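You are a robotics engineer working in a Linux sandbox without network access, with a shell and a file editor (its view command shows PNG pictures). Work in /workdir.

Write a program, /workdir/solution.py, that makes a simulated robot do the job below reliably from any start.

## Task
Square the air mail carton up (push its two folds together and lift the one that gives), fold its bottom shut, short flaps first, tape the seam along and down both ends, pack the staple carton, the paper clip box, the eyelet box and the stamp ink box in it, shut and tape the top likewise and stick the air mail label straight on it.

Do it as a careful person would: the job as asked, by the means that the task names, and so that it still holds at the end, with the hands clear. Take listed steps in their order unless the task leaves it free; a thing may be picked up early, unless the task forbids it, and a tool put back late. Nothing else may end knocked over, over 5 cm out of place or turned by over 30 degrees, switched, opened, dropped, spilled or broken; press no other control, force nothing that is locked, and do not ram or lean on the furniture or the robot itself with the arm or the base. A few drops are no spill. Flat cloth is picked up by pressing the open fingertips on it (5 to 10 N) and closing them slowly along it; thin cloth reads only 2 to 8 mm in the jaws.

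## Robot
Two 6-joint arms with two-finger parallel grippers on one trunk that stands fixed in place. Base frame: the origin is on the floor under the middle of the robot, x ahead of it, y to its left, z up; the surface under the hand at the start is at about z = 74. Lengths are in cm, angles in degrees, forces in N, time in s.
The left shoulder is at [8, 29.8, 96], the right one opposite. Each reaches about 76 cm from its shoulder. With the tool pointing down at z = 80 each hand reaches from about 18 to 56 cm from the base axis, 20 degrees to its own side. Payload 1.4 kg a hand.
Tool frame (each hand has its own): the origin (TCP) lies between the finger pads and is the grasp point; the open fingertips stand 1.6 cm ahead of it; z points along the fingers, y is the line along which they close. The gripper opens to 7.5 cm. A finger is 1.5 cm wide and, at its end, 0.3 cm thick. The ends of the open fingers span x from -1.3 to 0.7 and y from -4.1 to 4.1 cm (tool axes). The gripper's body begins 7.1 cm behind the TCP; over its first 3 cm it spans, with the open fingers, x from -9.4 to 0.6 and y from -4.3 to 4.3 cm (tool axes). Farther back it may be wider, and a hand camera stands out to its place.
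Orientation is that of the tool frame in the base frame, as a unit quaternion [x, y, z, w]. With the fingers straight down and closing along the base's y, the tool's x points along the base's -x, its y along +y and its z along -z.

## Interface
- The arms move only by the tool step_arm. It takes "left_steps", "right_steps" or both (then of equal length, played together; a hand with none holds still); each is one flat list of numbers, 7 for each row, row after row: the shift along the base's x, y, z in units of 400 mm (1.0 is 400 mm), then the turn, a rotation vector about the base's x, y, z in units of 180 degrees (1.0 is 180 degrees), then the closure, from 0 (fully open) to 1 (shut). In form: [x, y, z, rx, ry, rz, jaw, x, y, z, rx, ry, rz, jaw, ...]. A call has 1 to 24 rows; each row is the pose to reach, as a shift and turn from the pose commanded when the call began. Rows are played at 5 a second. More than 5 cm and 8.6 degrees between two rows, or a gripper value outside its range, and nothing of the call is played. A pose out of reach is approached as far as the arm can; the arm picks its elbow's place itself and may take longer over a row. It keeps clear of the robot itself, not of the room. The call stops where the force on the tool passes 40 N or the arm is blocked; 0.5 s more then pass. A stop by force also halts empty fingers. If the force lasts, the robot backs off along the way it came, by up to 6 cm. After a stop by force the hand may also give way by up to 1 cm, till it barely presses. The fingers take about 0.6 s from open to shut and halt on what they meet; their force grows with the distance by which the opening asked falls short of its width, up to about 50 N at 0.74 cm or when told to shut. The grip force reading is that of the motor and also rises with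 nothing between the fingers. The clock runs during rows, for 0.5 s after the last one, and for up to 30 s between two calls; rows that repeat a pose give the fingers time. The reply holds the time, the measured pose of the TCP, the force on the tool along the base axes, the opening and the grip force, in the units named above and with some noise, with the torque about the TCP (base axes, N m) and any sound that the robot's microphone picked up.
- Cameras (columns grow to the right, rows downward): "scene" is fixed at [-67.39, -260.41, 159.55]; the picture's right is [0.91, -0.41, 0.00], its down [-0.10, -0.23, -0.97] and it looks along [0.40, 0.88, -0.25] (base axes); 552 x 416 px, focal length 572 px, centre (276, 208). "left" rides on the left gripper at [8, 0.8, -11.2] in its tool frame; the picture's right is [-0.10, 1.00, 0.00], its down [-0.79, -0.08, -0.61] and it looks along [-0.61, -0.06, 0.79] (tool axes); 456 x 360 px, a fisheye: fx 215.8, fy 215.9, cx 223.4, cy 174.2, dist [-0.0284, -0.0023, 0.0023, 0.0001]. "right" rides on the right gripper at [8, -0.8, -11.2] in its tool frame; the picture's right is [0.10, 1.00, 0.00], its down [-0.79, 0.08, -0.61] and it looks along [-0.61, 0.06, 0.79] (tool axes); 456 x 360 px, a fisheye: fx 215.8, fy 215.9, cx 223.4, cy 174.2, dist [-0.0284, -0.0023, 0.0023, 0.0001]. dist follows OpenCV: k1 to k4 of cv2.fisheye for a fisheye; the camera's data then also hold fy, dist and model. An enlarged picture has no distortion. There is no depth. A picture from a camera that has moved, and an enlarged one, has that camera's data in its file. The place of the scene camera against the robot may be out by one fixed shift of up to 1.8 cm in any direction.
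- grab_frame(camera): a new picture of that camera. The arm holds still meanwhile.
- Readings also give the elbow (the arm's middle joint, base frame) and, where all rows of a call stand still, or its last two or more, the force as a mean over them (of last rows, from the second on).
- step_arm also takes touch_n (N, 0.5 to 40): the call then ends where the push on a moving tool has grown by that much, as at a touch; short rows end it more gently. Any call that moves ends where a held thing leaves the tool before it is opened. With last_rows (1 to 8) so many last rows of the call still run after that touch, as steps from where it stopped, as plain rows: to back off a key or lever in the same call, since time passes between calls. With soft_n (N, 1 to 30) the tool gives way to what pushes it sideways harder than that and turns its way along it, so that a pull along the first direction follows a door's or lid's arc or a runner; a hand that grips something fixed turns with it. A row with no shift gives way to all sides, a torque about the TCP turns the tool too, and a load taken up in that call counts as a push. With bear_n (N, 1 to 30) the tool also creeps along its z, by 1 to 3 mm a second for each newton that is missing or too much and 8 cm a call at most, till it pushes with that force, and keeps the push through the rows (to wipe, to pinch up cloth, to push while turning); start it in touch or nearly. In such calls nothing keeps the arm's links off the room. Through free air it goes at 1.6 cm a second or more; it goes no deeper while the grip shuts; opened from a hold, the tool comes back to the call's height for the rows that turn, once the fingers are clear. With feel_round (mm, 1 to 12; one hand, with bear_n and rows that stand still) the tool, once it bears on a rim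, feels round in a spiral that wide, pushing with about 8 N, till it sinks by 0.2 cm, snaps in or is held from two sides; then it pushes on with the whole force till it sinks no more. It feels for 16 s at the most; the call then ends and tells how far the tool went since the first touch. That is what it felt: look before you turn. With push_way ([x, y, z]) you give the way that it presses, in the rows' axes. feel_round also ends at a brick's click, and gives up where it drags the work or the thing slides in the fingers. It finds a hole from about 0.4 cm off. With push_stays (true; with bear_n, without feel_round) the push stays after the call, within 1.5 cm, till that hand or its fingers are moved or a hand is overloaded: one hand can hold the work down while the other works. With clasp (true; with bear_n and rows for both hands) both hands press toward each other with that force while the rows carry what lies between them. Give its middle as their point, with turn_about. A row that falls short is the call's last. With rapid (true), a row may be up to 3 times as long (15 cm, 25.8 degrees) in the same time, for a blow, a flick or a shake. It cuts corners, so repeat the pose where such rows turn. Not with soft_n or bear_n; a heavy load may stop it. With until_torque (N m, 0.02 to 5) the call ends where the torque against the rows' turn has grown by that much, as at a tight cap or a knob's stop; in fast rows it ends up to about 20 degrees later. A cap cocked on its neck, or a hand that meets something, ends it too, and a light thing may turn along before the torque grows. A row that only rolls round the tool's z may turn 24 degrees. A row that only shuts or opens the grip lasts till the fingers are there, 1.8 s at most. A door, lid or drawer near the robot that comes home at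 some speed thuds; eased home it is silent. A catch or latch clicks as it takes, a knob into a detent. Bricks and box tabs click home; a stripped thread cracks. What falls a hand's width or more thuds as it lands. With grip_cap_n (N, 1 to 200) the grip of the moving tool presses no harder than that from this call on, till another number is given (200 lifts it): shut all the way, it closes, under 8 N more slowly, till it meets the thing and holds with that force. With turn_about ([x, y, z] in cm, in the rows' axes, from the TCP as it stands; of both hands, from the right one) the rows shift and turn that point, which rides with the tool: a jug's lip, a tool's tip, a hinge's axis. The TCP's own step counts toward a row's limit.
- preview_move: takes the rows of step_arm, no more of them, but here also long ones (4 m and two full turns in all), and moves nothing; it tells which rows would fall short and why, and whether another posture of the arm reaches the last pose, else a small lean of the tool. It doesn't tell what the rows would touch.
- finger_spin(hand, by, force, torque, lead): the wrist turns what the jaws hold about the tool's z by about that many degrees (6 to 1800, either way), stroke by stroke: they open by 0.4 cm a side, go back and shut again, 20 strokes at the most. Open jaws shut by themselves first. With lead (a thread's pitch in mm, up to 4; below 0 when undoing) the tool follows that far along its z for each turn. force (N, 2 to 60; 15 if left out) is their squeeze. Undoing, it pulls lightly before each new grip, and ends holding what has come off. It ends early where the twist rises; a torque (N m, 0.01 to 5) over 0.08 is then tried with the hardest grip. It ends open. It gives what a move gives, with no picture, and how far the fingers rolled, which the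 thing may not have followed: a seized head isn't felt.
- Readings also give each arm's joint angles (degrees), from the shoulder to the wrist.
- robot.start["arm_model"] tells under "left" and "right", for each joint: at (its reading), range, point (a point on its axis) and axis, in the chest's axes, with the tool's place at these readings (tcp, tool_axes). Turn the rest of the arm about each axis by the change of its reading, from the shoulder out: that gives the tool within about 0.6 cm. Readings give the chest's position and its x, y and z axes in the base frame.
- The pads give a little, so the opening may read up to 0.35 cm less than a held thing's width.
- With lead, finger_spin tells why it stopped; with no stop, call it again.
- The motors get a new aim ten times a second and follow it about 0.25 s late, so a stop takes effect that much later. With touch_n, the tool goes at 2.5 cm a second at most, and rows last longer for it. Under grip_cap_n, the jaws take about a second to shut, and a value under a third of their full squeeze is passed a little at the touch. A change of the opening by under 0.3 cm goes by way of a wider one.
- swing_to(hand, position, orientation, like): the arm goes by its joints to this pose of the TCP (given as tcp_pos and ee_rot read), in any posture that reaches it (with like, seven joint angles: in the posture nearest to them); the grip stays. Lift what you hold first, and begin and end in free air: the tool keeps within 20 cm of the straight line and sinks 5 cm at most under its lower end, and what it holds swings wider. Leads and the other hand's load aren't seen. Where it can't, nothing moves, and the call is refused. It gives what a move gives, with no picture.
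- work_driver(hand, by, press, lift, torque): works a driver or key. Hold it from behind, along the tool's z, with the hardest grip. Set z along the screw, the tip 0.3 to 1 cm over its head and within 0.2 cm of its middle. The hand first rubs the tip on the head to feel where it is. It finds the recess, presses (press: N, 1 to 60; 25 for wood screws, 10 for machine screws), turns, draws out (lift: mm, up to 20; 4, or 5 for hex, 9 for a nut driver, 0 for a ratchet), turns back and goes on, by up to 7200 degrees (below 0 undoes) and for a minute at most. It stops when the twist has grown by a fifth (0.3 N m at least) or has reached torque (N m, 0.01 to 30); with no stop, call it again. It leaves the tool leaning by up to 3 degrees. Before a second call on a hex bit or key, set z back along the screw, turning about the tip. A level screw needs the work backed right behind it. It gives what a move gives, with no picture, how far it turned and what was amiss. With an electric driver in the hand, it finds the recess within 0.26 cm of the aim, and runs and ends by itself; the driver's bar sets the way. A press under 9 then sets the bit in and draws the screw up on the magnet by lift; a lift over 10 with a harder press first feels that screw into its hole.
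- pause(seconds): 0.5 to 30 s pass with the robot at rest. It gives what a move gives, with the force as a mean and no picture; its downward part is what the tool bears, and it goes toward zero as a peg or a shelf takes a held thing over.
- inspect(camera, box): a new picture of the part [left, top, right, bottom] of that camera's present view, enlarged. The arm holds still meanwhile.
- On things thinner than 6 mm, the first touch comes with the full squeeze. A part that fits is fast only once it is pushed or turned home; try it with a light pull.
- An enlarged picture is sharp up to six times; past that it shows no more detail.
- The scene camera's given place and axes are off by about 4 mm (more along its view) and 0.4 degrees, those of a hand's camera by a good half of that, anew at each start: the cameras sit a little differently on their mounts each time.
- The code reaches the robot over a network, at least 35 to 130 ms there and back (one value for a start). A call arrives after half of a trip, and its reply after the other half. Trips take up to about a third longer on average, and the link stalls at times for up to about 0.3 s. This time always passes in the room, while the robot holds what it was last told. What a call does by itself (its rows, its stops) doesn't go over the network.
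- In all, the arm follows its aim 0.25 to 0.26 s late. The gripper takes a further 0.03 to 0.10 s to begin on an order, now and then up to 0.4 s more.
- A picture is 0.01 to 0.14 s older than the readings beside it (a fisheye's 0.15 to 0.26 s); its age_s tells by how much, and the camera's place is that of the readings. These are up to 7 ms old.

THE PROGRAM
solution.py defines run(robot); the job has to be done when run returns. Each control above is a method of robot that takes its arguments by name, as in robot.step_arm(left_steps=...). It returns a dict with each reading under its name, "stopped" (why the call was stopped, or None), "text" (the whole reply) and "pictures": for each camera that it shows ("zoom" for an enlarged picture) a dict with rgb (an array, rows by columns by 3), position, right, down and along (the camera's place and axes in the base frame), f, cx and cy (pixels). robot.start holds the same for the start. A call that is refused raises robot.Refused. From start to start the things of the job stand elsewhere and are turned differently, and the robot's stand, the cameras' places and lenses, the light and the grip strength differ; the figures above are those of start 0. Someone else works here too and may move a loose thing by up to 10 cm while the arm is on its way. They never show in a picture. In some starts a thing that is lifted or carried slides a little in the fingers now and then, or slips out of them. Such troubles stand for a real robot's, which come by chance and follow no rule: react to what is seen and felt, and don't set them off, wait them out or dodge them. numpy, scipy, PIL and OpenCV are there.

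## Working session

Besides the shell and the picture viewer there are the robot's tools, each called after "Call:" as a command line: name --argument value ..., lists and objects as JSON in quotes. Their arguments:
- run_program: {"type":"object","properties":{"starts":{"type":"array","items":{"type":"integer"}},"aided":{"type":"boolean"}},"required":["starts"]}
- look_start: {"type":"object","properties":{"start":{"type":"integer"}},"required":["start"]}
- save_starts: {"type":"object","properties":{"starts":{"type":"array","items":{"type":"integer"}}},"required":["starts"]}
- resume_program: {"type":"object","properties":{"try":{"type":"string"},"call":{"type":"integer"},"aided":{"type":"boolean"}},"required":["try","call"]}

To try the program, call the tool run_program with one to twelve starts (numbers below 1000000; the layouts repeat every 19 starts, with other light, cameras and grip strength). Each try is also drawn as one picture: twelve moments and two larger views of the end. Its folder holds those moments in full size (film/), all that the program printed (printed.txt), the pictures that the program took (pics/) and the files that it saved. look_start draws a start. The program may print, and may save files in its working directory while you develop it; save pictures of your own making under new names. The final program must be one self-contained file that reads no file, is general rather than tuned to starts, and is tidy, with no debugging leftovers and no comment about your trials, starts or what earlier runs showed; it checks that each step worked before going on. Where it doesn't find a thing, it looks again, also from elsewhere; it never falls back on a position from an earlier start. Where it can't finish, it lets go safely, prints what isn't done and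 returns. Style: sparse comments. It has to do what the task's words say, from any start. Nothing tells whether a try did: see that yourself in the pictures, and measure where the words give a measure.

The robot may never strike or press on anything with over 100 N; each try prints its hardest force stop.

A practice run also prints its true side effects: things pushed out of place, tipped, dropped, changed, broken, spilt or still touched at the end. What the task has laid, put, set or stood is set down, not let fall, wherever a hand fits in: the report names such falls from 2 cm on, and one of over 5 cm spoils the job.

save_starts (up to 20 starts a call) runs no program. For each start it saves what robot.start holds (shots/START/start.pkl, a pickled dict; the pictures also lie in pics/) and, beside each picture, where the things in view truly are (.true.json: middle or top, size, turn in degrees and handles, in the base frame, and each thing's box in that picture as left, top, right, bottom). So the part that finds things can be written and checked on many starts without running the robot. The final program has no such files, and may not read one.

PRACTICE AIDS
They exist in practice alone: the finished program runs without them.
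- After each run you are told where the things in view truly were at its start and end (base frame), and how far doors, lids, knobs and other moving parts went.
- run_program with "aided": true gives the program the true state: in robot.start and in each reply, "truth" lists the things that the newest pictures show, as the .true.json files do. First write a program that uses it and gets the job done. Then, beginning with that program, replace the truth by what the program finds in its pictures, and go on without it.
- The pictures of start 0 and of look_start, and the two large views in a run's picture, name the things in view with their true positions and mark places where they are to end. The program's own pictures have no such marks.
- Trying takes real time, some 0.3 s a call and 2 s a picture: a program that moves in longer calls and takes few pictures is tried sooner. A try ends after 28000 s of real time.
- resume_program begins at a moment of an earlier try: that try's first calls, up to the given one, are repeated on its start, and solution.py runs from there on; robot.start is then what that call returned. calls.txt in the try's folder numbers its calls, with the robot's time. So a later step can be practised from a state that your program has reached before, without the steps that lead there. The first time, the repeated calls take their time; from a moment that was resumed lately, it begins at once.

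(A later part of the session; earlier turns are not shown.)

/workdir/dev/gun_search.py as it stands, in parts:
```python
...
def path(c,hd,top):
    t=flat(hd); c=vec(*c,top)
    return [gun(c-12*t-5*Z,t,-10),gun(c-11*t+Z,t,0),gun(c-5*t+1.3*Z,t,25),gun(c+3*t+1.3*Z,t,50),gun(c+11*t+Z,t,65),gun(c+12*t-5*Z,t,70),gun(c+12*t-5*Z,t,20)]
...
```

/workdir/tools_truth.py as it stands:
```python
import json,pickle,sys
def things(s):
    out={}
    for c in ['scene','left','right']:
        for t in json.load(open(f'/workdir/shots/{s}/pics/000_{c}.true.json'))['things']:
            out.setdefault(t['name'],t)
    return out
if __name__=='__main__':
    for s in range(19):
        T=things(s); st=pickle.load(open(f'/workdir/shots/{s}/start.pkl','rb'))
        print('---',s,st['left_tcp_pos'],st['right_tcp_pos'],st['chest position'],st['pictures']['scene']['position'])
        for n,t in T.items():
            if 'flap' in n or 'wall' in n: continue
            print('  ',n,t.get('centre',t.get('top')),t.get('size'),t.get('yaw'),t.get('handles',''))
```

```bash
cd /workdir && cat src/z_dev.py dev/lib1.py dev/lib2.py
```

```text
# ---------------------------------------------------------------- development aids
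import os, pickle, time, json
np.set_printoptions(precision=2, suppress=True, linewidth=200)
LOG = open("log.txt", "a", buffering=1)
T0 = time.time()
START = int(os.getcwd().split("start")[-1].split("_")[0]) if "start" in os.getcwd() else -1


def log(*a):
    print(*[round(float(x), 2) if isinstance(x, (float, np.floating)) else x for x in a], file=LOG)


def fmt(v, n=1):
    return "(" + " ".join("%.*f" % (n, x) for x in np.ravel(v)) + ")"


class Spy:
    def __init__(self, robot):
        self.r, self.start, self.Refused, self.n, self.truth, self.t = robot, robot.start, robot.Refused, 0, {}, 0
        self.note(robot.start)

    def note(self, r):
        if r.get("truth"):
            self.fresh = {t["name"].replace("air mail carton ", ""): t for t in r["truth"]}
            self.truth.update(self.fresh)
        self.t = r.get("time_s", self.t)

    def __getattr__(self, name):
        f = getattr(self.r, name)

        def call(**k):
            self.n += 1
            r = f(**k)
            self.note(r)
            if r.get("stopped") and "as much as was asked" not in r["stopped"]:
                log("   [%d %s] STOP %s" % (self.n, name, str(r["stopped"])[:150]))
            for line in r["text"].split("\n"):
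                if line and not line.startswith(("left_", "right_", "time_s", "chest", "left joints", "right joints", "taken", "stopped", "stops so far")) and "times; it has" not in line:
                    log("   [%d %s] %s" % (self.n, name, line[:250]))
            if STRICT[0] and (r.get("stopped") and "as much as was asked" not in r["stopped"] or "out of reach" in r["text"]):
                raise Failed("stop")
            return r
        return call


def state(A, tag="", hands=HANDS):
    s = "[%d] %s" % (A.robot.n, tag)
    for h in hands:
        p = A.pose(h)
        e, r = p.p - A.want[h].p, rotvec(p.R @ A.want[h].R.T)
        s += " | %s %s e%s%s F%s w%.1f" % (h[0], fmt(A.tip(h)), fmt(e), " r" + fmt(r, 0) if np.abs(r).max() > 2.5 else "", fmt(A.force(h), 0), A.width(h))
    log(s + "  " + angles(A))


def angles(A):
    T = A.robot.truth
    skip = ("back wall", "right wall")
    return " ".join("%s=%.0f" % ("".join(w[0] for w in n.split()[:2]), t["now"]) for n, t in sorted(T.items()) if abs(t.get("now", 0)) > 2.5 and n not in skip)


def snap(A, camera="scene", at=None, size=40, name=None):
    if at is None:
        r = A.robot.grab_frame(camera=camera)
        pic = r["pictures"][camera]
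    else:
        c = SCENE[0]
        d = np.array(at) - c["position"]
        z = d @ c["along"]
        u, v, s = c["cx"] + c["f"] * (d @ c["right"]) / z, c["cy"] + c["f"] * (d @ c["down"]) / z, c["f"] * size / z / 2
        box = [int(max(u - s, 0)), int(max(v - .75 * s, 0)), int(min(u + s, 552)), int(min(v + .75 * s, 416))]
        pic = A.robot.inspect(camera="scene", box=box)["pictures"]["zoom"]
    if name:
        cv2.imwrite("s_%03d_%s.png" % (A.robot.n, name), pic["rgb"][:, :, ::-1])
    return pic


SCENE = [None]
STRICT = [True]


def begin(robot):
    spy = Spy(robot)
    A = Arms(spy)
    SCENE[0] = (robot.start.get("pictures") or {}).get("scene") or pickle.load(open("/workdir/shots/%d/start.pkl" % (START % 19), "rb"))["pictures"]["scene"]
    return A


def true_carton(A):
    """Frame: x from the right wall to the left one, y toward the back wall, z from the bottom to the top."""
    mine, seen = [], []
    for n, t in A.robot.fresh.items():
        w = n.split()
        if w[-1] not in ("wall", "flap") or "centre" not in t: continue
        out = {"left": X, "right": -X, "back": Y, "front": -Y}[w[0]]
        p = out * (10.7 if out[0] else 7.2)
        if w[-1] == "flap":
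            up, a = (Z if w[1] == "top" else -Z), np.radians(t["now"])
            p = p + up * (4.65 if out[0] else 5.05) + 3.55 * (np.cos(a) * up - np.sin(a) * out)
        mine.append(p); seen.append(t["centre"])
    mine, seen = np.array(mine), np.array(seen, float)
    if len(mine) < 3: raise Failed("truth has only %d parts" % len(mine))
    R = Rotation.align_vectors(seen - seen.mean(0), mine - mine.mean(0))[0].as_matrix()
    return Pose(seen.mean(0) - R @ mine.mean(0), R)


def true_gun(A):
    t = A.robot.truth["blue tape gun"]
    R = rot(Z, t["yaw"])
    return Pose(vec(*t["centre"]) + R @ vec(14.1, -5.0, 0), R)


def checkpoint(A, name, **extra):
    d = {k: getattr(A, k) for k in ("want", "told", "push", "point", "load", "opening")}
    pickle.dump(pack((d, A.robot.n, A.robot.truth, SCENE[0], extra)), open("cp_%s.pkl" % name, "wb"))
    log("CHECKPOINT", name, "call", A.robot.n, "t=%.0f" % A.robot.t)


def pack(o):
    if isinstance(o, Pose): return ("__pose__", o.p, o.R)
    if isinstance(o, dict): return {k: pack(v) for k, v in o.items()}
    if isinstance(o, (list, tuple)): return type(o)(pack(v) for v in o)
    return o


def unpack(o):
    if isinstance(o, tuple) and len(o) == 3 and isinstance(o[0], str) and o[0] == "__pose__": return Pose(o[1], o[2])
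    if isinstance(o, dict): return {k: unpack(v) for k, v in o.items()}
    if isinstance(o, (list, tuple)): return type(o)(unpack(v) for v in o)
    return o


def restore(A, path):
    d, n, truth, SCENE[0], extra = unpack(pickle.load(open(path, "rb")))
    for k, v in d.items(): setattr(A, k, v)
    A.robot.n, A.robot.truth = n, {**truth, **A.robot.truth}
    return extra
LENGTH, WIDTH, CARD, FLAP = 21.0, 14.0, 0.38, 7.0
FWD, REV, COM = Pose((-23, 3.3, -.7), down(0)), Pose((-19.3, 3.3, -.7), down(180)), vec(-12, 4.5, 0)

def square(A, mid, g=.5, rest=4):
    R = {"left": rot(X, -40) @ down(), "right": rot(X, 40) @ down()}
    def at(h, y, z): return tip(vec(mid[0], mid[1] + SIDE[h] * y, z), R[h])
    def both(f, **o): return A.move(**{h: f(h) for h in HANDS}, **o)
    def here(h): return Pose(A.pose(h).p * vec(0, 1, 1) + A.want[h].p * X, R[h])
    both(lambda h: at(h, 20.5, 82), opening={"left": 0, "right": g})
    both(lambda h: (at(h, 20.5, 74.3), -4 * Z), speed=7, hold=1); state(A, "table")
    z = {h: A.tip(h)[2] for h in HANDS}
    both(lambda h: (at(h, 16.0, z[h]), vec(0, -SIDE[h] * 1.5, -3.5)), speed=4, hold=1); state(A, "slid")
    both(lambda h: (here(h), vec(0, -SIDE[h] * 7, -4)), speed=4, hold=1); state(A, "held")
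    left, right = here("left"), here("right")
    A.move(left=(left, vec(0, -9, -7)), right=(right, vec(0, 10, -1)), speed=4, hold=1); state(A, "pre")
    left, right = here("left"), here("right")
    fold = left @ TIP * vec(1, 1, 0) + 74.4 * Z
    span = np.linalg.norm(A.tip("left") - A.tip("right"))
    def corner(a): return fold - LENGTH * Y + 14.2 * vec(0, -np.cos(np.radians(a)), np.sin(np.radians(a)))
    def push(a, force, off, way=None):
        return Pose(corner(a) + off, R["right"]), force * unit(fold - corner(a) if way is None else way)
    off = right.p - corner(2)
    A.move(left=[(left, vec(0, -10, -7))], right=[push(a, f, off) for a, f in ((8, 13), (16, 15), (26, 15), (36, 14))], speed=4, hold=1)
    for force in (19, 23, 27, 0):
        shrunk = span - np.linalg.norm(A.tip("left") - A.tip("right")); state(A, "shrunk %.1f" % shrunk)
        if shrunk > 1.3 or not force: break
        A.move(left=(left, vec(0, -.7 * force, -9)), right=push(36, force, off), speed=4, hold=2)
    if A.robot.truth["left wall"]["now"] < 12: return False
    off = -R["right"][:, 2] * 1.2
    A.move(left=(left, vec(0, -6, -6)), right=push(45, 10, off), speed=4, opening={"right": 2.0}, hold=1); state(A, "fork")
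    A.move(left=[(left, vec(0, -5, -5))], right=[push(a, 7, off) for a in (55, 65, 75, 85)] + [push(90, 11, off, vec(0, .45, -1))], speed=7); state(A, "90")
    A.go("left", [left.shifted(vec(0, 4, 1.5)), tip(fold + vec(0, 13, 10), rot(X, -25) @ down(0, 15))]); state(A, "left off")
    A.go("right", [push(a, 10, off, vec(0, .35, -1)) for a in np.linspace(95, 135, 6)], speed=6, hold=1); state(A, "135", ["right"])
    A.wait(rest)
    A.go("right", [push(a, 0, off) for a in np.linspace(130, 75, 6)], speed=8)
    A.shift("right", -R["right"][:, 2] * 3); state(A, "free", ["right"])
    return True

def facing(h, hd, pitch, swing, roll):
    return rot(Z, hd) @ rot(Y, pitch) @ rot(Z, -SIDE[h] * swing) @ frame(X, -Z) @ rot(Z, SIDE[h] * roll)

def clasp_poses(mid, hd, pitch, swing=52, out=0):
    return {h: Pose(mid + SIDE[h] * (10.9 + out) * flat(hd + 90), facing(h, hd, pitch, swing, -90)) @ Pose((-.7, 0, -1.6)) for h in HANDS}

def clasp_way(A, keys, force, **o):
    return A.move(**{h: [(clasp_poses(*k)[h], -SIDE[h] * force * flat(k[1] + 90)) for k in keys] for h in HANDS}, **o)

def quarter(A, mid, hd, goal, tag, force=6, p0=30, span=90, top=89.8):
    P = clasp_poses(mid, hd, p0, out=3)
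    log(tag, [round(margin(h, P[h])) for h in HANDS], [round(clearance(h, P[h]), 1) for h in HANDS])
    Q = clasp_poses(mid + 8 * Z, hd, p0 + 25, out=6)
    A.move(**{h: [Q[h], P[h]] for h in HANDS}, opening=7.5)
    clasp_way(A, [(mid, hd, p0)], force, speed=4, hold=1); state(A, "clasped"); snap(A, at=mid, size=60, name=tag + "clasped")
    keys = [(mid + (goal - mid) * vec(1, 1, 0) * t + (top - mid[2]) * min(2.2 * t + .15, 1) * Z, hd * (1 - t), p0 + span * t) for t in np.linspace(0, 1, 9)]
    log([round(min(margin(h, clasp_poses(*k)[h]) for h in HANDS)) for k in keys])
    clasp_way(A, keys, force, speed=8, spin=25, hold=1); state(A, "turned"); snap(A, at=goal, size=60, name=tag + "turned")
    C = true_carton(A); log(C.p, C.R[:, 2], C.R[:, 0])
    clasp_way(A, [(goal - .5 * Z, 0, p0 + span)], force, speed=4, hold=1); state(A, "set")
    P, Q = clasp_poses(goal, 0, p0 + span), clasp_poses(goal, 0, p0 + span, out=4)
    A.move(**{h: [P[h], Q[h]] for h in HANDS}, speed=5); snap(A, at=goal, size=60, name=tag + "set")
    C = true_carton(A); log(C.p, C.R[:, 2], C.R[:, 0], angles(A))
    return C

def gun_at(p, hd, th):
    t = flat(hd)
    u = -(np.cos(np.radians(th)) * Z + np.sin(np.radians(th)) * t)
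    v = -(np.cos(np.radians(th)) * t - np.sin(np.radians(th)) * Z)
    return Pose(p, np.column_stack([u, v, np.cross(u, v)]))

def by_joints(h, a, b, n=6):
    qa, qb = joints(h, a)[0], joints(h, b)[0]
    return [chain(h, qa + t * (qb - qa))[0] for t in np.linspace(0, 1, n + 1)[1:]]

def take_gun(A, G, grip):
    A.go("right", by_joints("right", A.want["right"], (G @ grip).shifted(12 * Z)), opening=5.5)
    A.go("right", G @ grip, speed=10, hold=1)
    A.grip("right", 0); state(A, "gripped", ["right"]); A.wait(1); state(A, "gripped", ["right"])
    A.load["right"] = (4.5 * Z, grip.inv() @ COM); A.point["right"] = grip.inv().p
    A.shift("right", 13 * Z, speed=8)

def put_gun(A, G, grip):
    H = G @ grip
    A.go("right", by_joints("right", A.want["right"], H.shifted(13 * Z)), spin=30, speed=14); A.go("right", H, speed=8, hold=1)
    A.load["right"] = (0 * Z, TIP); A.point["right"] = TIP
    A.go("right", H); A.grip("right", 5.5); A.shift("right", 12 * Z)

def lid(A):
    t = A.robot.truth["inside"]
    return Pose(vec(*t["top"]) + .6 * Z, rot(Z, wrap(t["yaw"] - 90, 180) + 90))

def on_flap(L, hinge, inward, a, r, R, force=0, bias=0):
    c, s = np.cos(np.radians(a)), np.sin(np.radians(a))
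    normal = c * (L.R @ inward) - s * Z
    return tip(L @ (hinge + r * (c * Z + s * inward)) - .5 * normal, R), force * normal - bias * Z

def fold_short(A, L):
    """L: middle of the rim, x along the seam to the left"""
    def short(h, a, force=0, swing=24):
        return on_flap(L, vec(SIDE[h] * 10.7, 0, -.4), -SIDE[h] * X, a, 5.3, facing(h, heading(L.R[:, 0]) - 90, 78 if swing > 30 else 88, swing, 90), force)
    A.move(**{h: by_joints(h, A.want[h], short(h, -25, 0, 42)[0].shifted(SIDE[h] * 4 * L.R[:, 0])) + [short(h, -25, 0, 42)] for h in HANDS}, opening=0)
    A.move(**{h: [short(h, a, 3, 42) for a in (0, 20, 45, 65, 90)] + [short(h, a, 3) for a in (105, 125, 146)] for h in HANDS}, speed=7); state(A, "short")
    A.wait(12)
    A.move(**{h: [short(h, 120), short(h, 90), short(h, 55), short(h, 60, 0, 50)[0].shifted(9.5 * Z)] for h in HANDS}, speed=10)
    snap(A, at=L.p, size=50); state(A, "free")

def fold_long(A, L, T=50, off=2.5):
    hd = heading(L.R[:, 0]) - 90
    touch = {"left": vec(-5.2, 1.9, -2.5), "right": vec(.65, -2.3, -3.5)}
    def long(h, a, share=1.0):
        slope = np.interp(a, (0, 30, 50, 70, 85), (45, 50, 62, 78, 86))
        R = facing(h, hd, slope + 14, 55, 0) if h == "left" else facing(h, hd, 110 - slope, 55, 45)
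        inward = -SIDE[h] * L.R[:, 1]
        edge = L @ (SIDE[h] * off, SIDE[h] * 7.2, .2) + 7.1 * (np.cos(np.radians(a)) * Z + np.sin(np.radians(a)) * inward)
        way = min(max(a + 8, 35), 90)
        force = share * T / 7.1 / np.cos(np.radians(way - max(a, 0))) * (np.cos(np.radians(way)) * inward - np.sin(np.radians(way)) * Z)
        return Pose(edge - R @ touch[h], R), force
    log([[round(margin(h, long(h, a)[0])) for h in HANDS] for a in (-15, 0, 45, 85)])
    A.move(**{h: [long(h, -10)[0].shifted(6.5 * Z), long(h, -10, 0)] for h in HANDS}, speed=12)
    A.point.update(touch)
    for arc in (((0, .3), (8, .8), (20, 1)), ((35, 1),), ((50, 1),), ((70, 1),), ((88, 1),)):
        A.move(**{h: [long(h, *k) for k in arc] for h in HANDS}, speed=5, hold=1); state(A, "long %d" % arc[-1][0])
        if arc[-1][0] in (20, 50): snap(A, at=L.p, size=50, name="long")
    snap(A, at=L.p, size=50, name="long")
    
    A.wait(8)
    A.move(**{h: [long(h, 70, .4), long(h, 50, 0), long(h, 30, 0), long(h, 30)[0].shifted(5 * Z)] for h in HANDS}, speed=8)
    A.point.update({h: TIP for h in HANDS})
    snap(A, at=L.p, size=50, name="long_free"); state(A, "free")

ROOT = np.array([[x, y, -7] for x in (-9.4, .6) for y in (-3.7, 3.7)])
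END = np.array([[x, y, 1.6] for x in (-1.3, .7) for y in (-.3, .3)])

def against(edge, inward, R, depth):
    """The pose in which the shut fingers, reaching so far below a level edge, just touch it or the wall under it."""
    lowest = END[np.argmin((END @ R.T)[:, 2])]
    share = np.clip((depth - ((END - lowest) @ R.T)[:, 2]) / np.maximum(((ROOT - END) @ R.T)[:, 2], .1), 0, 1)
    points = np.vstack([END, END + share[:, None] * (ROOT - END)]) @ R.T
    best = points[np.argmax(points @ inward)]
    return Pose(edge - vec(best[0], best[1], (R @ lowest)[2] + depth), R)

def spin(A, L, goal):
    ccw = wrap(heading(goal.R[:, 0]) - heading(L.R[:, 0])) > 0
    def at(h, L, out=0):
        place, inward = (vec(7.5, -7.4 - out, 0), Y) if ccw else (vec(10.9 + out, -4.5, 0), -X)
        return against(L @ (SIDE[h] * place), SIDE[h] * L.R @ inward, facing(h, 0, 62, 25, 0), 3)
    way = [L.toward(goal, k) for k in np.linspace(0, 1, 7)]
    log([[round(margin(h, at(h, K))) for h in HANDS] for K in way], [round(margin(h, at(h, L, 2.5).shifted(10 * Z))) for h in HANDS])
    A.move(**{h: by_joints(h, A.want[h], at(h, L, 2.5).shifted(10 * Z)) + [at(h, L, 2.5)] for h in HANDS}, opening=0)
    A.move(**{h: [at(h, K) for K in way] for h in HANDS}, speed=7, hold=1); state(A, "spun")
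    A.move(**{h: [at(h, goal, 2.5), at(h, goal, 2.5).shifted(10 * Z)] for h in HANDS}, speed=12)
    snap(A, at=L.p, size=50, name="spun")

def lean_to(yaw, lean, roll):
    return down(yaw + 180, lean) @ rot(Z, roll)

def hold_down(A, L, a=6.5):
    R = lean_to(heading(L.R[:, 0]), 42, 0)
    def at(z, f=0): return tip(L @ (a, 0, z), R), -f * Z
    A.go("left", by_joints("left", A.want["left"], at(9)[0]) + [at(4)], opening=7.5)
    A.go("left", at(2.6, 10), speed=4, hold=1); state(A, "touch", ["left"])
    A.go("left", at(1.6, 11), speed=4, hold=1, opening=5); state(A, "half", ["left"])
    A.go("left", at(.8, 11), speed=4, hold=1, opening=3.2); state(A, "shut", ["left"])
    snap(A, at=L.p, size=50, name="held")

def held_gun(A, grip):
    """True hand-in-gun pose from the truth's centre, handle point and tilt."""
    t = A.robot.truth["blue tape gun"]
    G0 = A.pose("right") @ grip.inv()
    def G(x): return Pose(G0.p + x[:3], Rotation.from_rotvec(x[3:], degrees=True).as_matrix() @ G0.R)
    def res(x):
        g = G(x)
        return np.r_[g @ (-14.1, 5, 0) - t["centre"], g @ (-23.5, 3.3, 0) - t["handles"][0], .17 * (np.degrees(np.arccos(g.R[2, 2])) - t["tilt"]), .01 * x[3:]]
    x = least_squares(res, np.zeros(6)).x
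    log("gun off", x[:3], x[3:])
    return G(x).inv() @ A.pose("right")
def herd(A, C, goal, force=3):
    """C: point on the carton's upright axis at the contact height, x along the seam."""
    def at(h, K, out=0, f=0):
        hd = heading(K.R[:, 0]); n = SIDE[h] * K.R[:, 0]
        if h == "left": pose = Pose(K.p + (10.9 + out) * n, down(hd + 180, 42)) @ Pose((.5, 0, -1.6))
        else: pose = tip(K.p + (11.1 + out) * n, facing(h, hd - 90, 62, 14, 0))
        return pose, -f * n
    way = [C.toward(goal, k) for k in np.linspace(0, 1, 7)]
    log([[round(margin(h, at(h, K)[0])) for h in HANDS] for K in way])
    A.move(**{h: by_joints(h, A.want[h], at(h, C, 3)[0].shifted(9 * Z)) + [at(h, C, 2.5)] for h in HANDS}, opening={"left": 7.5, "right": 0})
    A.move(**{h: [at(h, C), at(h, C, 0, force)] for h in HANDS}, speed=5, hold=1); state(A, "herd")
    A.move(**{h: [at(h, K, 0, force) for K in way] for h in HANDS}, speed=7, spin=25, hold=1); state(A, "herded")
    A.move(**{h: [at(h, goal), at(h, goal, 3), at(h, goal, 4)[0].shifted(9 * Z)] for h in HANDS}, speed=10)
    snap(A, at=goal.p, size=50, name="herded"); M = true_carton(A); log(M.p, heading(M.R[:, 0]), "goal", goal.p, heading(goal.R[:, 0]))

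def turn_over(A, centre, hd, off, goal, tag, force=6, lift=89.5):
    def keys(t, dz=0):
        c = centre + (goal - centre) * t
        c[2] = np.interp(t, (0, .12, .35, .7, .9, 1), (centre[2], centre[2] + 2.5, lift, lift, max(goal[2] + 3, min(lift, goal[2] + 5)), goal[2] + .6)) + dz
        return c + rot(Z, hd * (1 - t)) @ rot(Y, 90 * t) @ off, hd * (1 - t), 30 + 90 * t
    P, Q = clasp_poses(*keys(0), out=3), clasp_poses(keys(0)[0] + 9 * Z, hd, 55, out=6)
    way = [keys(t) for t in np.linspace(0, 1, 11)]
    log(tag, [round(margin(h, P[h])) for h in HANDS], [round(min(margin(h, clasp_poses(*k)[h]) for h in HANDS)) for k in way])
    if min(margin(h, P[h]) for h in HANDS) < 0: raise Failed
    A.move(**{h: by_joints(h, A.want[h], Q[h]) + [P[h]] for h in HANDS}, opening=7.5)
    clasp_way(A, way[:1], force, speed=4, hold=1); state(A, "clasped"); snap(A, at=centre, size=60, name=tag + "clasped")
    clasp_way(A, way, force, speed=8, spin=25, hold=1); state(A, "turned"); snap(A, at=goal, size=60, name=tag + "turned")
    C = true_carton(A); log(C.p, C.R[:, 2], C.R[:, 0])
    end = keys(1, -1.2)
    clasp_way(A, [end], force, speed=3, hold=1); state(A, "set")
    P, Q, U = clasp_poses(*keys(1, -.6)), clasp_poses(*keys(1), out=4), clasp_poses(end[0] + 12 * Z, 0, 80, out=6)
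    A.move(**{h: [P[h], Q[h]] for h in HANDS}, speed=5)
    A.move(**U); snap(A, at=goal, size=60, name=tag + "set")
    C = true_carton(A); log(C.p, C.R[:, 2], C.R[:, 0], angles(A))
    return C

def seam(C): return wrap(heading(C.R[:, 0]) - 110, 180) + 110

SLOTS = {"staple carton": (1.6, 0, 0, 1.3), "stamp ink box": (-3.9, 0, -16, 1.0), "paper clip box": (1.6, 3.0, 3, .5), "eyelet box": (-3.9, 3.4, -16, .6)}

def shift_box(A, name, spot):
    t = A.robot.truth[name]; l, w, hgt = t["size"]
    c = vec(*t["centre"][:2], 74)
    def grip(k, lean): return tip(vec(0, 0, .6), down(k, lean))
    k, lean = max(((k, lean) for k in (0, 180) for lean in (0, 15, 30)), key=lambda o: min(30 - .1 * o[1], *[margin("left", Pose(c + z * Z, rot(Z, t["yaw"])) @ grip(*o)) for z in (0, 7)]))
    H = Pose(c, rot(Z, t["yaw"])) @ grip(k, lean); G = Pose(spot, np.eye(3)) @ grip(0, lean)
    log(name, k, lean, margin("left", H), margin("left", G))
    A.go("left", by_joints("left", A.want["left"], H.shifted(7 * Z)), opening=7.5)
    A.go("left", H, speed=10, hold=1); A.grip("left", 0, grip_cap_n=20); state(A, "gripped", ["left"])
    A.go("left", [H.shifted(7 * Z), G.shifted(7 * Z)]); A.go("left", G, speed=8, hold=1); A.grip("left", 7.5, grip_cap_n=200); A.shift("left", 8 * Z); snap(A, "left")

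def pack_box(A, name):
    y, z0, tilt, up = SLOTS[name]
    t = A.robot.truth[name]; l, w, hgt = t["size"]
    grip = tip(vec(0, 0, up), down(0, 0))
    B = max((Pose((*t["centre"][:2], 74), rot(Z, t["yaw"] + k)) for k in (0, 180)), key=lambda B: min(margin("left", B @ grip), margin("left", (B @ grip).shifted(10 * Z))))
    H = B @ grip; log(name, t["size"], round(margin("left", H)))
    A.go("left", by_joints("left", A.want["left"], H.shifted(7 * Z)), opening=7.5)
    A.go("left", H, speed=10, hold=1); A.grip("left", 0, grip_cap_n=20); state(A, "gripped", ["left"])
    A.load["left"] = (1 * Z, TIP)
    C = true_carton(A); L = Pose((*C.p[:2], 74.8), rot(Z, seam(C)))
    def at(y, z, tilt): return Pose(L @ (0, y, z), L.R @ rot(X, tilt) @ rot(Z, 180)) @ grip
    high = at(0, 20, 0).turned(Y, -18); mid = at(0, 13, 0)
    log([round(margin("left", P)) for P in (high, mid, at(0, 6, 0), at(y, .5, tilt))])
    A.go("left", [H.shifted(4 * Z)] + by_joints("left", H.shifted(4 * Z), high.shifted(20 * Y - 3 * X)) + [high], hold=1); snap(A, "left", name="above")
    A.go("left", [mid, at(0, z0 + 6, 0), at(y, z0 + 4, tilt), at(y, z0 + .4, tilt)], speed=8, hold=1); state(A, "down", ["left"]); snap(A, "left", name="in")
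    log(A.robot.truth[name]["centre"], L @ (-.3, y, z0 + hgt / 2))
    A.load["left"] = (0 * Z, TIP)
    A.grip("left", w + .7, grip_cap_n=200)
    A.go("left", [at(y * .9, z0 + 3.5, tilt), at(0, z0 + 7, 0), mid, high], speed=10); snap(A, "left", name="after")
    C2 = true_carton(A); t = A.robot.truth[name]; log("box", L.inv() @ t["centre"], t["yaw"], t.get("tilt"), "carton", C2.p - C.p, seam(C2) - seam(C))
    A.go("left", high.shifted(20 * Y - 3 * X))

def rim(A):
    snap(A); C = true_carton(A)
    return Pose(C.p + 5.1 * Z, rot(Z, seam(C)))
```

```bash
cd /workdir && cat dev/e11.py dev/e12.py dev/e14.py dev/e15.py dev/e17.py; cat mk.sh show.sh dev/fake.py; cat dev/e13.py
```

```text
def run(robot):
    A = begin(robot)
    restore(A, "/workdir/runs/026_start42/cp_spun.pkl")
    snap(A); L = lid(A); log(L.p, heading(L.R[:, 0]))
    spin(A, L, Pose((43, 2, 91.2), rot(Z, 168)))
    checkpoint(A, "spun")
    hold_down(A, lid(A))
    take_gun(A, true_gun(A), REV)
    L = lid(A); hd = heading(L.R[:, 0]); t = L.R[:, 0]; grip = REV
    def at(a, b, th): return gun_at(L @ (a, 0, b), hd, th) @ grip
    log([round(margin("right", at(*k))) for k in ((-15, 3, 5), (-15, -5, 0), (-12, 1.5, 0), (10, 1.5, 15), (12.3, -6, 45))])
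    A.go("right", by_joints("right", A.want["right"], at(-15, 5, 5), 8), spin=30, speed=14, hold=1); state(A, "over")
    snap(A, at=L.p + 8 * Z, size=60, name="over")
    grip = held_gun(A, grip); A.point["right"] = grip.inv().p; A.load["right"] = (4.5 * Z, grip.inv() @ COM)
    A.go("right", [at(-14.5, 3, 0), at(-14.5, -5, 0)], hold=1)
    N = 6
    A.go("right", (at(-12.2, -5, 0), N * t), speed=3, hold=2); state(A, "wall")
    A.go("right", [(at(-12.2, -.5, 0), N * t), (at(-12.2, .5, 0), 2 * t), at(-12.4, 3, 0), at(-9.5, 3.5, 5)], speed=3, hold=1); state(A, "above")
    A.go("right", [at(-9.5, 1.7, 8), (at(-9.5, 1.7, 8), -N * Z), (at(-2, 1.7, 10), -N * Z)], speed=3, hold=1); state(A, "top")
    snap(A, at=L.p, size=40, name="top")
    A.go("left", [A.want["left"], A.want["left"].shifted(5 * Z)], speed=5); state(A, "off")
    R = lean_to(hd - 60, 50, -90)
    A.go("left", [tip(L @ (6, -5.6, 4), R), tip(L @ (4, -5.6, 3), R)], opening=0)
    A.go("left", [tip(L @ (4, -5.6, .6), R), (tip(L @ (4, -5.6, .6), R), -10 * Z)], speed=4, hold=1); state(A, "pinned")
    A.go("right", [(at(9.5, 1.7, 15), -N * Z)], speed=4, hold=1); state(A, "end"); snap(A, at=L.p, size=40, name="end")
    checkpoint(A, "end", grip=grip, L=L)
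def run(robot):
    A = begin(robot)
    x = restore(A, "/workdir/runs/027_start42/cp_end.pkl"); grip, L = x["grip"], x["L"]
    hd = heading(L.R[:, 0]); t = L.R[:, 0]; N = 6
    def at(a, b, th): return gun_at(L @ (a, 0, b), hd, th) @ grip
    log([round(margin("right", at(*k))) for k in ((13, 1.9, 20), (13, -1.5, 40), (12.2, -6, 45), (12.2, -6, 30), (12.2, -6, 10))])
    A.go("right", [at(10.5, 1.9, 18), at(13, 1.9, 24), at(13, -1.5, 42), (at(12.2, -1.5, 44), -N * t)], speed=4, spin=15, hold=1); state(A, "round"); snap(A, at=L @ (10, 0, 0), size=30, name="round")
    A.go("right", [(at(12.2, -6, 44), -N * t)], speed=3, hold=1); state(A, "down"); snap(A, at=L @ (10, 0, 0), size=30, name="down")
    checkpoint(A, "down", grip=grip, L=L)
    for th in (36, 28, 20, 12):
        A.go("right", [(at(12.2, -6, th), -3 * t)], speed=5, spin=15, hold=1); state(A, "th%d" % th, ["right"])
        snap(A, at=L @ (10, 0, -3), size=25, name="tilt")
    A.go("right", [at(15, -5, 12), at(17, 2, 14)], speed=4); state(A, "away"); snap(A, at=L @ (10, 0, 0), size=30, name="away")
    log([v for n, v in A.robot.truth.items() if "tape" in n])
def true_flat(A):
    t = A.robot.truth["inside"]; y = t["yaw"]
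    return Pose(vec(*t["top"][:2], 74) + 4.5 * flat(y + 90) + 7 * flat(y), rot(Z, y))

def run(robot):
    A = begin(robot)
    if START == 4:
        c = SCENE[0]; p = vec(38, -25, 100); view = heading(p - c["position"]); log(view, c["position"], c["f"])
        out = []
        for yaw, w in ((view - 90, 0), (view, 0), (view, 7.5)):
            A.go("right", Pose(p, down(yaw)), opening=w, hold=3)
            pic = snap(A, at=p + 6 * Z, size=32, name="finger"); out.append((pic, pack(A.pose("right"))))
        pickle.dump(out, open("finger.pkl", "wb"))
        return
    F = true_flat(A); log(F.p, heading(F.R[:, 0]))
    goal = Pose((44, 7, 74), rot(Z, -90))
    turn = wrap(-90 - heading(F.R[:, 0]))
    arm = F.R.T @ flat(90 - turn / 2) * 10.5
    N = {3: 4, 22: 7}[START]
    def at(h, K, z, f=0): return tip(K @ (SIDE[h] * arm) + z * Z, facing(h, 0, 75, 15, 0)), -f * Z
    A.move(**{h: [at(h, F, 14), at(h, F, 3)] for h in HANDS}, opening=0)
    A.move(**{h: [at(h, F, .9), at(h, F, .9, N)] for h in HANDS}, speed=5, hold=1); state(A, "on")
    A.move(**{h: [at(h, F.toward(goal, k), .9, N) for k in np.linspace(0, 1, 7)] for h in HANDS}, speed=6, hold=1); state(A, "dragged")
    A.move(**{h: [at(h, goal, .9), at(h, goal, 12)] for h in HANDS}, speed=10)
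    snap(A, at=goal.p, size=70, name="dragged"); F = true_flat(A); log(F.p, heading(F.R[:, 0]))
def run(robot):
    A = begin(robot)
    restore(A, "/workdir/runs/029_start42/cp_q3.pkl")
    A.move(**{h: [A.want[h].shifted(6 * Z), A.want[h].shifted(vec(0, SIDE[h] * 3, 14)).turned(Y, -35)] for h in HANDS}); snap(A)
    C = true_carton(A)
    herd(A, Pose(C.p + 2 * Z, rot(Z, seam(C))), Pose((40, 4, 88), rot(Z, 150)))
    C = true_carton(A)
    herd(A, Pose(C.p + 2 * Z, rot(Z, seam(C))), Pose((42, 2, 88), rot(Z, 90)))
    C = true_carton(A)
    C = turn_over(A, C.p, seam(C) - 90, vec(-2.5, 0, 0), vec(42, 2, 81.4), "q2")
    checkpoint(A, "q2")
    C = turn_over(A, C.p, seam(C) - 90, vec(-3, 0, 2.5), vec(41, 2, 79.8), "q3", lift=85)
    checkpoint(A, "q3")
    snap(A, at=(70, 5, 85), size=45, name="poster")
def true_label(A):
    t = A.robot.truth["air mail label"]
    return Pose(vec(*t["centre"]), rot(Z, t["yaw"] + 90))

def label_test(A):
    k = START // 19
    S = true_label(A); log(A.robot.truth["air mail label"])
    pitch, skew = [(32, 0), (20, -30), (8, 0)][k % 3]
    def grip(roll): return Pose((-4.0, 0, 0), rot(Z, skew) @ rot(Y, pitch) @ frame(X, -Z) @ rot(Z, roll)) @ Pose((0, 0, -1.6))
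    G = max((grip(r) for r in (-90, 90)), key=lambda g: margin("right", S @ g)); H = S @ G
    back = H.shifted(-5 * flat(heading(H.R[:, 2])))
    log("margins", margin("right", H), margin("right", back), joints("right", H)[0])
    A.go("right", by_joints("right", A.want["right"], back.shifted(9 * Z)) + [back], opening=3, hold=1); snap(A, "right", name="a")
    A.go("right", H, speed=5, hold=1); state(A, "at", ["right"]); snap(A, at=S.p, size=30, name="b")
    A.grip("right", 0); state(A, "pinch", ["right"]); snap(A, at=S.p, size=30, name="c")
    A.go("right", H.shifted(-3 * S.R[:, 0] + 1.5 * Z), speed=3, hold=1); state(A, "pull", ["right"]); snap(A, at=S.p, size=30, name="d")
    A.go("right", H.shifted(-5 * S.R[:, 0] + 9 * Z), speed=6, hold=1); state(A, "up", ["right"]); snap(A, at=S.p + 5 * Z, size=30, name="e"); snap(A, "right", name="f")
    log(A.robot.truth["air mail label"], A.robot.truth.get("label feeder"))
    checkpoint(A, "label", G=G)

def run(robot):
    A = begin(robot)
    if robot.start["time_s"] < 1: return label_test(A)
    restore(A, "/workdir/runs/032_start42/cp_q3.pkl")
    A.move(**{h: [A.want[h].shifted(3 * Z)] + by_joints(h, A.want[h].shifted(3 * Z), tip(vec(35, SIDE[h] * 30, 98), down())) for h in HANDS}); snap(A)
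    for name in SLOTS:
        snap(A)
        if A.robot.truth[name]["centre"][0] > 48: shift_box(A, name, vec(37, 32, 74))
        snap(A); pack_box(A, name)
    checkpoint(A, "packed")
    fold_short(A, rim(A))
    checkpoint(A, "short")
    fold_long(A, rim(A))
    checkpoint(A, "long")
#!/bin/bash
# usage: mk.sh files...  -> solution.py = src/[a-y]*.py + dev aids + the files
cd /workdir; cat src/[a-y]*.py src/z_dev.py "$@" > solution.py; python3 -m py_compile solution.py && echo built
#!/bin/bash
# show.sh [cols] [scale] : log and montage of the newest run
cd /workdir; d=$(ls -d runs/* | tail -1); echo $d; cut -c1-260 $d/log.txt; python3 mont.py pics/m.png ${1:-3} ${2:-0.8} $d/s_*.png
"""Dry run of solution.py against a perfect-tracking fake robot (catches coding errors)."""
import sys,os,pickle,json,runpy,numpy as np
from scipy.spatial.transform import Rotation as Ro
sys.path.insert(0,'/workdir')
from tools_truth import things
S=int(sys.argv[1]); d='/tmp/fake_start%d'%S; os.makedirs(d,exist_ok=True); os.chdir(d); open('log.txt','w')
class R:
    class Refused(Exception): pass
    def __init__(s):
        s.start=pickle.load(open('/workdir/shots/%d/start.pkl'%(S%19),'rb')); s.truth=list(things(S%19).values())
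        for t in s.truth:
            if t['name'].endswith('left wall'): t['now']=90
        s.start['truth']=s.truth; s.s=dict(s.start); s.s['text']=''; s.s['stopped']=None
    def step_arm(s,**k):
        n=0
        for h in('left','right'):
            if h+'_steps' in k:
                r=np.array(k[h+'_steps']).reshape(-1,7); n=len(r); assert n<=24
                s.s[h+'_tcp_pos']=list(np.array(s.s[h+'_tcp_pos'])+40*r[-1,:3]); s.s[h+'_ee_rot']=list((Ro.from_rotvec(r[-1,3:6]*np.pi)*Ro.from_quat(s.s[h+'_ee_rot'])).as_quat())
                s.s[h+'_gripper_width']=max(7.5*(1-r[-1,6]),2.2)
        s.s['time_s']+=n/5+.6
        return dict(s.s)
    def pause(s,seconds): s.s['time_s']+=seconds; return dict(s.s)
    def grab_frame(s,camera): return dict(s.s)
    def inspect(s,camera,box): return dict(s.s,pictures={'zoom':s.start['pictures']['scene']})
runpy.run_path('/workdir/solution.py')['run'](R())
print(open('log.txt').read()[-int(sys.argv[2]):] if len(sys.argv)>2 else 'ok')
def peek(A, h, target, R, back=10, name="peek"):
    P = tip(target - back * R[:, 2], R)
    log("peek", round(margin(h, P)))
    A.go(h, by_joints(h, A.want[h], P.shifted(6 * Z)) + [P], hold=2); snap(A, h, name=name)

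def run(robot):
    A = begin(robot)
    x = restore(A, "/workdir/runs/028_start42/cp_down.pkl"); grip, L = x["grip"], x["L"]
    hd = heading(L.R[:, 0]); t = L.R[:, 0]; N = 6
    def at(a, b, th): return gun_at(L @ (a, 0, b), hd, th) @ grip
    A.go("right", [(at(12.2, -8.3, 47), -N * t)], speed=3, hold=1); state(A, "down"); snap(A, at=L @ (10, 0, -3), size=25, name="down")
    for th in (42, 38, 34, 30, 26):
        A.go("right", [(at(12.2, -8.3, th), -4 * t)], speed=5, spin=15, hold=1); state(A, "th%d" % th, ["right"])
        if "snap" in A.last["text"]: break
    log({k: v for k, v in A.last.items() if k not in ("truth", "pictures", "text") and not k.startswith(("left", "right"))})
    snap(A, at=L @ (10, 0, -3), size=25, name="tilt")
    A.go("right", [at(15, -6, 36), at(16, 4, 20), at(5, 7, 10)], speed=8); state(A, "away")
    A.go("left", [A.want["left"], A.want["left"].shifted(6 * Z)], speed=8)
    A.go("right", at(-15, 7, 5))
    put_gun(A, Pose(vec(36, -35, 76.9) + rot(Z, 52) @ vec(10.8, -5.75, 0), rot(Z, 52)), grip)
    snap(A); L = lid(A)
    A.go("right", tip(vec(35, -25, 98), down()))
    spin(A, L, Pose((42, 2, 91.2), rot(Z, 90 - 12)))
    L = lid(A)
    for h in HANDS:
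        peek(A, h, L @ (SIDE[h] * 10.9, 0, -3), facing(h, 0, 70, 50, -90), 9, "end")
    checkpoint(A, "taped")
    C = true_carton(A); log(C.p, C.R[:, 2], C.R[:, 0], angles(A))
    C = quarter(A, lid(A).p - 5.1 * Z, heading(lid(A).R[:, 0]) - 90, vec(44, 2, 81.4), "q2")
    checkpoint(A, "q2")
    C = quarter(A, C.p + 1.5 * Z, wrap(heading(C.R[:, 0]) - 90, 180), vec(43.5, 2, 79.5), "q3", p0=36, top=86)
    checkpoint(A, "q3")
```

```bash
cd /workdir && ls runs | tail -30; ls runs/035_start42 runs/035_start42/pics | head -60; cat shots/4/pics/000_scene.true.json 2>/dev/null | head -c 6000; ls shots/4 shots/4/pics
```

```text
012_start23
012_start4
012_start42
013_start42
014_start42
015_start42
016_start42
017_start42
018_start42
019_start42
020_start42
021_start42
022_start42
023_start42
024_start42
025_start42
026_start42
027_start42
028_start42
029_start42
030_start22
030_start3
030_start4
031_start42
032_start42
033_start42
034_start42
035_start42
036_start23
036_start4
runs/035_start42:
calls.txt
cp_long.pkl
cp_packed.pkl
cp_short.pkl
film
film.png
log.txt
pics
printed.txt
s_182_above.png
s_184_in.png
s_187_after.png
s_203_above.png
s_205_in.png
s_208_after.png
s_218_above.png
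s_220_in.png
s_223_after.png
s_239_above.png
s_241_in.png
s_244_after.png
s_255_long.png
s_258_long.png
s_261_long.png
s_264_long_free.png
solution.py

runs/035_start42/pics:
218_zoom.json
218_zoom.png
220_scene.json
220_scene.png
221_scene.json
221_scene.png
222_scene.json
222_scene.png
228_left.json
228_left.png
231_left.json
231_left.png
234_left.json
234_left.png
236_scene.json
236_scene.png
244_left.json
244_left.png
245_scene.json
245_scene.png
250_left.json
250_left.png
252_left.json
252_left.png
255_left.json
255_left.png
258_scene.json
258_scene.png
259_scene.json
259_scene.png
266_left.json
{"time_s": 0.0, "things": [{"name": "staple carton", "centre": [28.8, 49.4, 75.5], "size": [7.5, 4.5, 3.0], "yaw": -51.0, "tilt": 0, "foot_top_z": [74.0, 77.0], "box": [122, 194, 160, 215]}, {"name": "air mail carton inside", "top": [35.5, 17.0, 81.3], "size": [19.8, 12.8], "yaw": -90.0}, {"name": "paper clip box", "centre": [38.0, 52.9, 75.2], "size": [7.0, 5.0, 2.4], "yaw": 113.0, "tilt": 0, "foot_top_z": [74.0, 76.4], "box": [161, 189, 195, 207]}, {"name": "eyelet box", "centre": [51.8, 34.5, 75.4], "size": [5.5, 4.0, 2.8], "yaw": 41.0, "tilt": 0, "foot_top_z": [74.0, 76.8], "box": [240, 202, 268, 222]}, {"name": "stamp ink box", "centre": [52.1, 46.6, 75.7], "size": [8.5, 3.4, 3.4], "yaw": -137.0, "tilt": 0, "foot_top_z": [74.0, 77.4], "box": [225, 186, 255, 209]}, {"name": "air mail label", "centre": [53.5, -35.0, 81.5], "size": [7.6, 11.4, 0.0], "yaw": -90.0, "tilt": 0, "foot_top_z": [81.4, 81.6], "box": [393, 300, 522, 347]}, {"name": "air mail carton back bottom flap", "centre": [31.4, 3.0, 75.1], "handles": [[28.6, -0.4, 75.1]], "moves": "turns", "axis": [0.0, -1.0, 0.0], "pivot": [34.9, 3.0, 75.1], "now": 0.0, "shut_open": [90.0, 0.0], "box": [160, 253, 230, 307]},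 {"name": "air mail carton right bottom flap", "centre": [31.8, -0.5, 74.4], "handles": [[29.0, 1.7, 74.3]], "moves": "turns", "axis": [0.0, 1.0, -0.03], "pivot": [35.3, -0.5, 74.4], "now": -0.0, "shut_open": [90.0, 0.0], "box": [184, 300, 233, 309]}, {"name": "air mail carton back wall", "centre": [40.0, 3.0, 75.1], "moves": "turns", "axis": [-1.0, 0.0, 0.0], "pivot": [40.0, -7.5, 74.9], "now": 178.0, "shut_open": [90.0, 0.0], "box": [199, 246, 290, 301]}, {"name": "air mail carton front bottom flap", "centre": [31.4, 17.0, 74.2], "handles": [[28.6, 20.4, 74.2]], "moves": "turns", "axis": [0.0, 1.0, 0.0], "pivot": [34.9, 17.0, 74.2], "now": 0.0, "shut_open": [90.0, 0.0], "box": [150, 238, 168, 277]}, {"name": "air mail carton right wall", "centre": [40.0, -0.5, 74.4], "moves": "turns", "axis": [-1.0, 0.0, 0.0], "pivot": [40.0, 6.5, 74.3], "now": 2.0, "shut_open": [90.0, 0.0], "box": [232, 294, 277, 302]}, {"name": "air mail carton left bottom flap", "centre": [31.8, 20.5, 74.8], "handles": [[29.0, 18.3, 74.9]], "moves": "turns", "axis": [0.0, -1.0, 0.03], "pivot": [35.3, 20.5, 74.8], "now": 0.0, "shut_open": [90.0, 0.0], "box": [152, 232, 202, 257]}, {"name": "air mail carton left wall", "centre": [40.0, 20.5, 74.8], "moves": "turns", "axis": [-1.0, 0.0, 0.0], "pivot": [40.0, 13.5, 74.9], "now": 2.0, "shut_open": [90.0, 0.0], "box": [188, 227, 251, 252]}, {"name": "air mail carton back top flap", "centre": [48.6, 3.0, 75.1], "handles": [[51.4, 3.0, 75.1]], "moves": "turns", "axis": [0.0, 1.0, 0.0], "pivot": [45.1, 3.0, 75.1], "now": 0.0, "shut_open": [90.0, 0.0], "box": [255, 242, 336, 285]}, {"name": "air mail carton front top flap", "centre": [48.6, 17.0, 74.2], "handles": [[51.4, 17.0, 74.2]], "moves": "turns", "axis": [0.0, -1.0, 0.0], "pivot": [45.1, 17.0, 74.2], "now":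 0.0, "shut_open": [90.0, 0.0]}, {"name": "air mail carton left top flap", "centre": [48.2, 20.5, 74.8], "handles": [[51.0, 20.5, 74.8]], "moves": "turns", "axis": [0.0, 1.0, -0.03], "pivot": [44.7, 20.5, 74.8], "now": 0.0, "shut_open": [90.0, 0.0], "box": [232, 224, 287, 246]}]}shots/4:
pics
start.pkl

shots/4/pics:
000_left.json
000_left.png
000_left.true.json
000_right.json
000_right.png
000_right.true.json
000_scene.json
000_scene.png
000_scene.true.json
```

```bash
cd /workdir && python3 - <<'E'
import sys
sys.path.insert(0,'.')
from tools_truth import things
for n,t in things(4).items(): 
    if 'flap' in n or 'wall' in n: continue
    print({k:v for k,v in t.items() if k!='box'})
E
cat dev/layouts.py; python3 dev/layouts.py; cat runs/036_start4/log.txt | cut -c1-250; nproc; free -g
```

```text
{'name': 'staple carton', 'centre': [28.8, 49.4, 75.5], 'size': [7.5, 4.5, 3.0], 'yaw': -51.0, 'tilt': 0, 'foot_top_z': [74.0, 77.0]}
{'name': 'air mail carton inside', 'top': [35.5, 17.0, 81.3], 'size': [19.8, 12.8], 'yaw': -90.0}
{'name': 'paper clip box', 'centre': [38.0, 52.9, 75.2], 'size': [7.0, 5.0, 2.4], 'yaw': 113.0, 'tilt': 0, 'foot_top_z': [74.0, 76.4]}
{'name': 'eyelet box', 'centre': [51.8, 34.5, 75.4], 'size': [5.5, 4.0, 2.8], 'yaw': 41.0, 'tilt': 0, 'foot_top_z': [74.0, 76.8]}
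{'name': 'stamp ink box', 'centre': [52.1, 46.6, 75.7], 'size': [8.5, 3.4, 3.4], 'yaw': -137.0, 'tilt': 0, 'foot_top_z': [74.0, 77.4]}
{'name': 'air mail label', 'centre': [53.5, -35.0, 81.5], 'size': [7.6, 11.4, 0.0], 'yaw': -90.0, 'tilt': 0, 'foot_top_z': [81.4, 81.6]}
import sys; sys.path.insert(0,'/workdir'); sys.path.insert(0,'/workdir/src')
from a_core import *
from tools_truth import things
import pickle
ims=[]
for s in range(19):
    T=things(s); k=3
    st=pickle.load(open(f'shots/{s}/start.pkl','rb')); c=st['pictures']['scene']
    xs,ys=np.meshgrid(np.linspace(90,0,90*k),np.linspace(70,-70,140*k),indexing='ij')
    d=np.stack([xs,ys,74+0*xs],-1)-c['position']; z=d@c['along']
    im=cv2.remap(c['rgb'][:,:,::-1].copy(),(c['cx']+c['f']*(d@c['right'])/z).astype('f4'),(c['cy']+c['f']*(d@c['down'])/z).astype('f4'),1)
    im=cv2.convertScaleAbs(im,alpha=1.3)
    px=lambda p:(int((70-p[1])*k),int((90-p[0])*k))
    def rect(c,sz,yaw,col):
        P=[vec(*c[:2],0)+a*sz[0]/2*flat(yaw)+b*sz[1]/2*flat(yaw+90) for a,b in((1,1),(1,-1),(-1,-1),(-1,1))]
        cv2.polylines(im,[np.array([px(p) for p in P])],True,col,1,cv2.LINE_AA)
    for n,t in T.items():
        if 'size' in t and 'centre' in t: rect(t['centre'],t['size'],t['yaw'],(0,255,255) if 'gun' in n else (255,255,255))
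    t=T.get('air mail carton inside')
    if t:
        y=t['yaw']; f=vec(*t['top'])+4.5*flat(y+90); rect(f+7*flat(y),(35,24),y,(0,0,255)); cv2.circle(im,px(f+24.5*flat(y)),4,(0,0,255),-1)
    for x in (20,40,60): cv2.line(im,px((x,70)),px((x,66)),(255,255,255)); cv2.circle(im,px((x,0)),2,(0,255,0),-1)
    for y in(-30,30): cv2.circle(im,px((6,y)),4,(0,255,0),-1)
    cv2.putText(im,str(s),(5,20),0,.7,(0,255,255),2); ims.append(im)
ims.append(0*ims[0])
cv2.imwrite('pics/layouts.png',np.vstack([np.hstack(ims[i:i+4]) for i in range(0,20,4)]))
{'name': 'air mail label', 'centre': [53.5, -35.0, 81.5], 'size': [7.6, 11.4, 0.0], 'yaw': -90.0, 'tilt': 0, 'foot_top_z': [81.4, 81.6]}
margins 30.18 19.05 [-18.53  29.39 144.82 -50.83 105.64  79.93]
[3] at | r (49.5 -35.3 82.0) e(-0.0 -0.1 0.5) F(-2 -0 1) w3.0  
[5] pinch | r (49.9 -35.3 82.8) e(0.4 -0.1 1.3) F(-2 -0 2) w0.0  
[7] pull | r (47.0 -35.4 83.0) e(0.5 -0.2 0.0) F(2 0 -0) w0.0  
[9] up | r (44.6 -35.1 90.0) e(0.1 0.1 -0.5) F(1 -0 -0) w0.0  
{'name': 'air mail label', 'centre': [47.4, -34.7, 86.8], 'size': [7.6, 11.4, 0.0], 'yaw': -93.0, 'tilt': 46, 'foot_top_z': [82.8, 90.8]} {'name': 'label feeder', 'centre': [56.1, -35.0, 77.7], 'size': [12.0, 11.8, 7.5], 'yaw': -90.0, 'tilt': 0, 'foo
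CHECKPOINT label call 11 t=12
2
               total        used        free      shared  buff/cache   available
Mem:               3           0           3           0           0           3
Swap:              0           0           0
```

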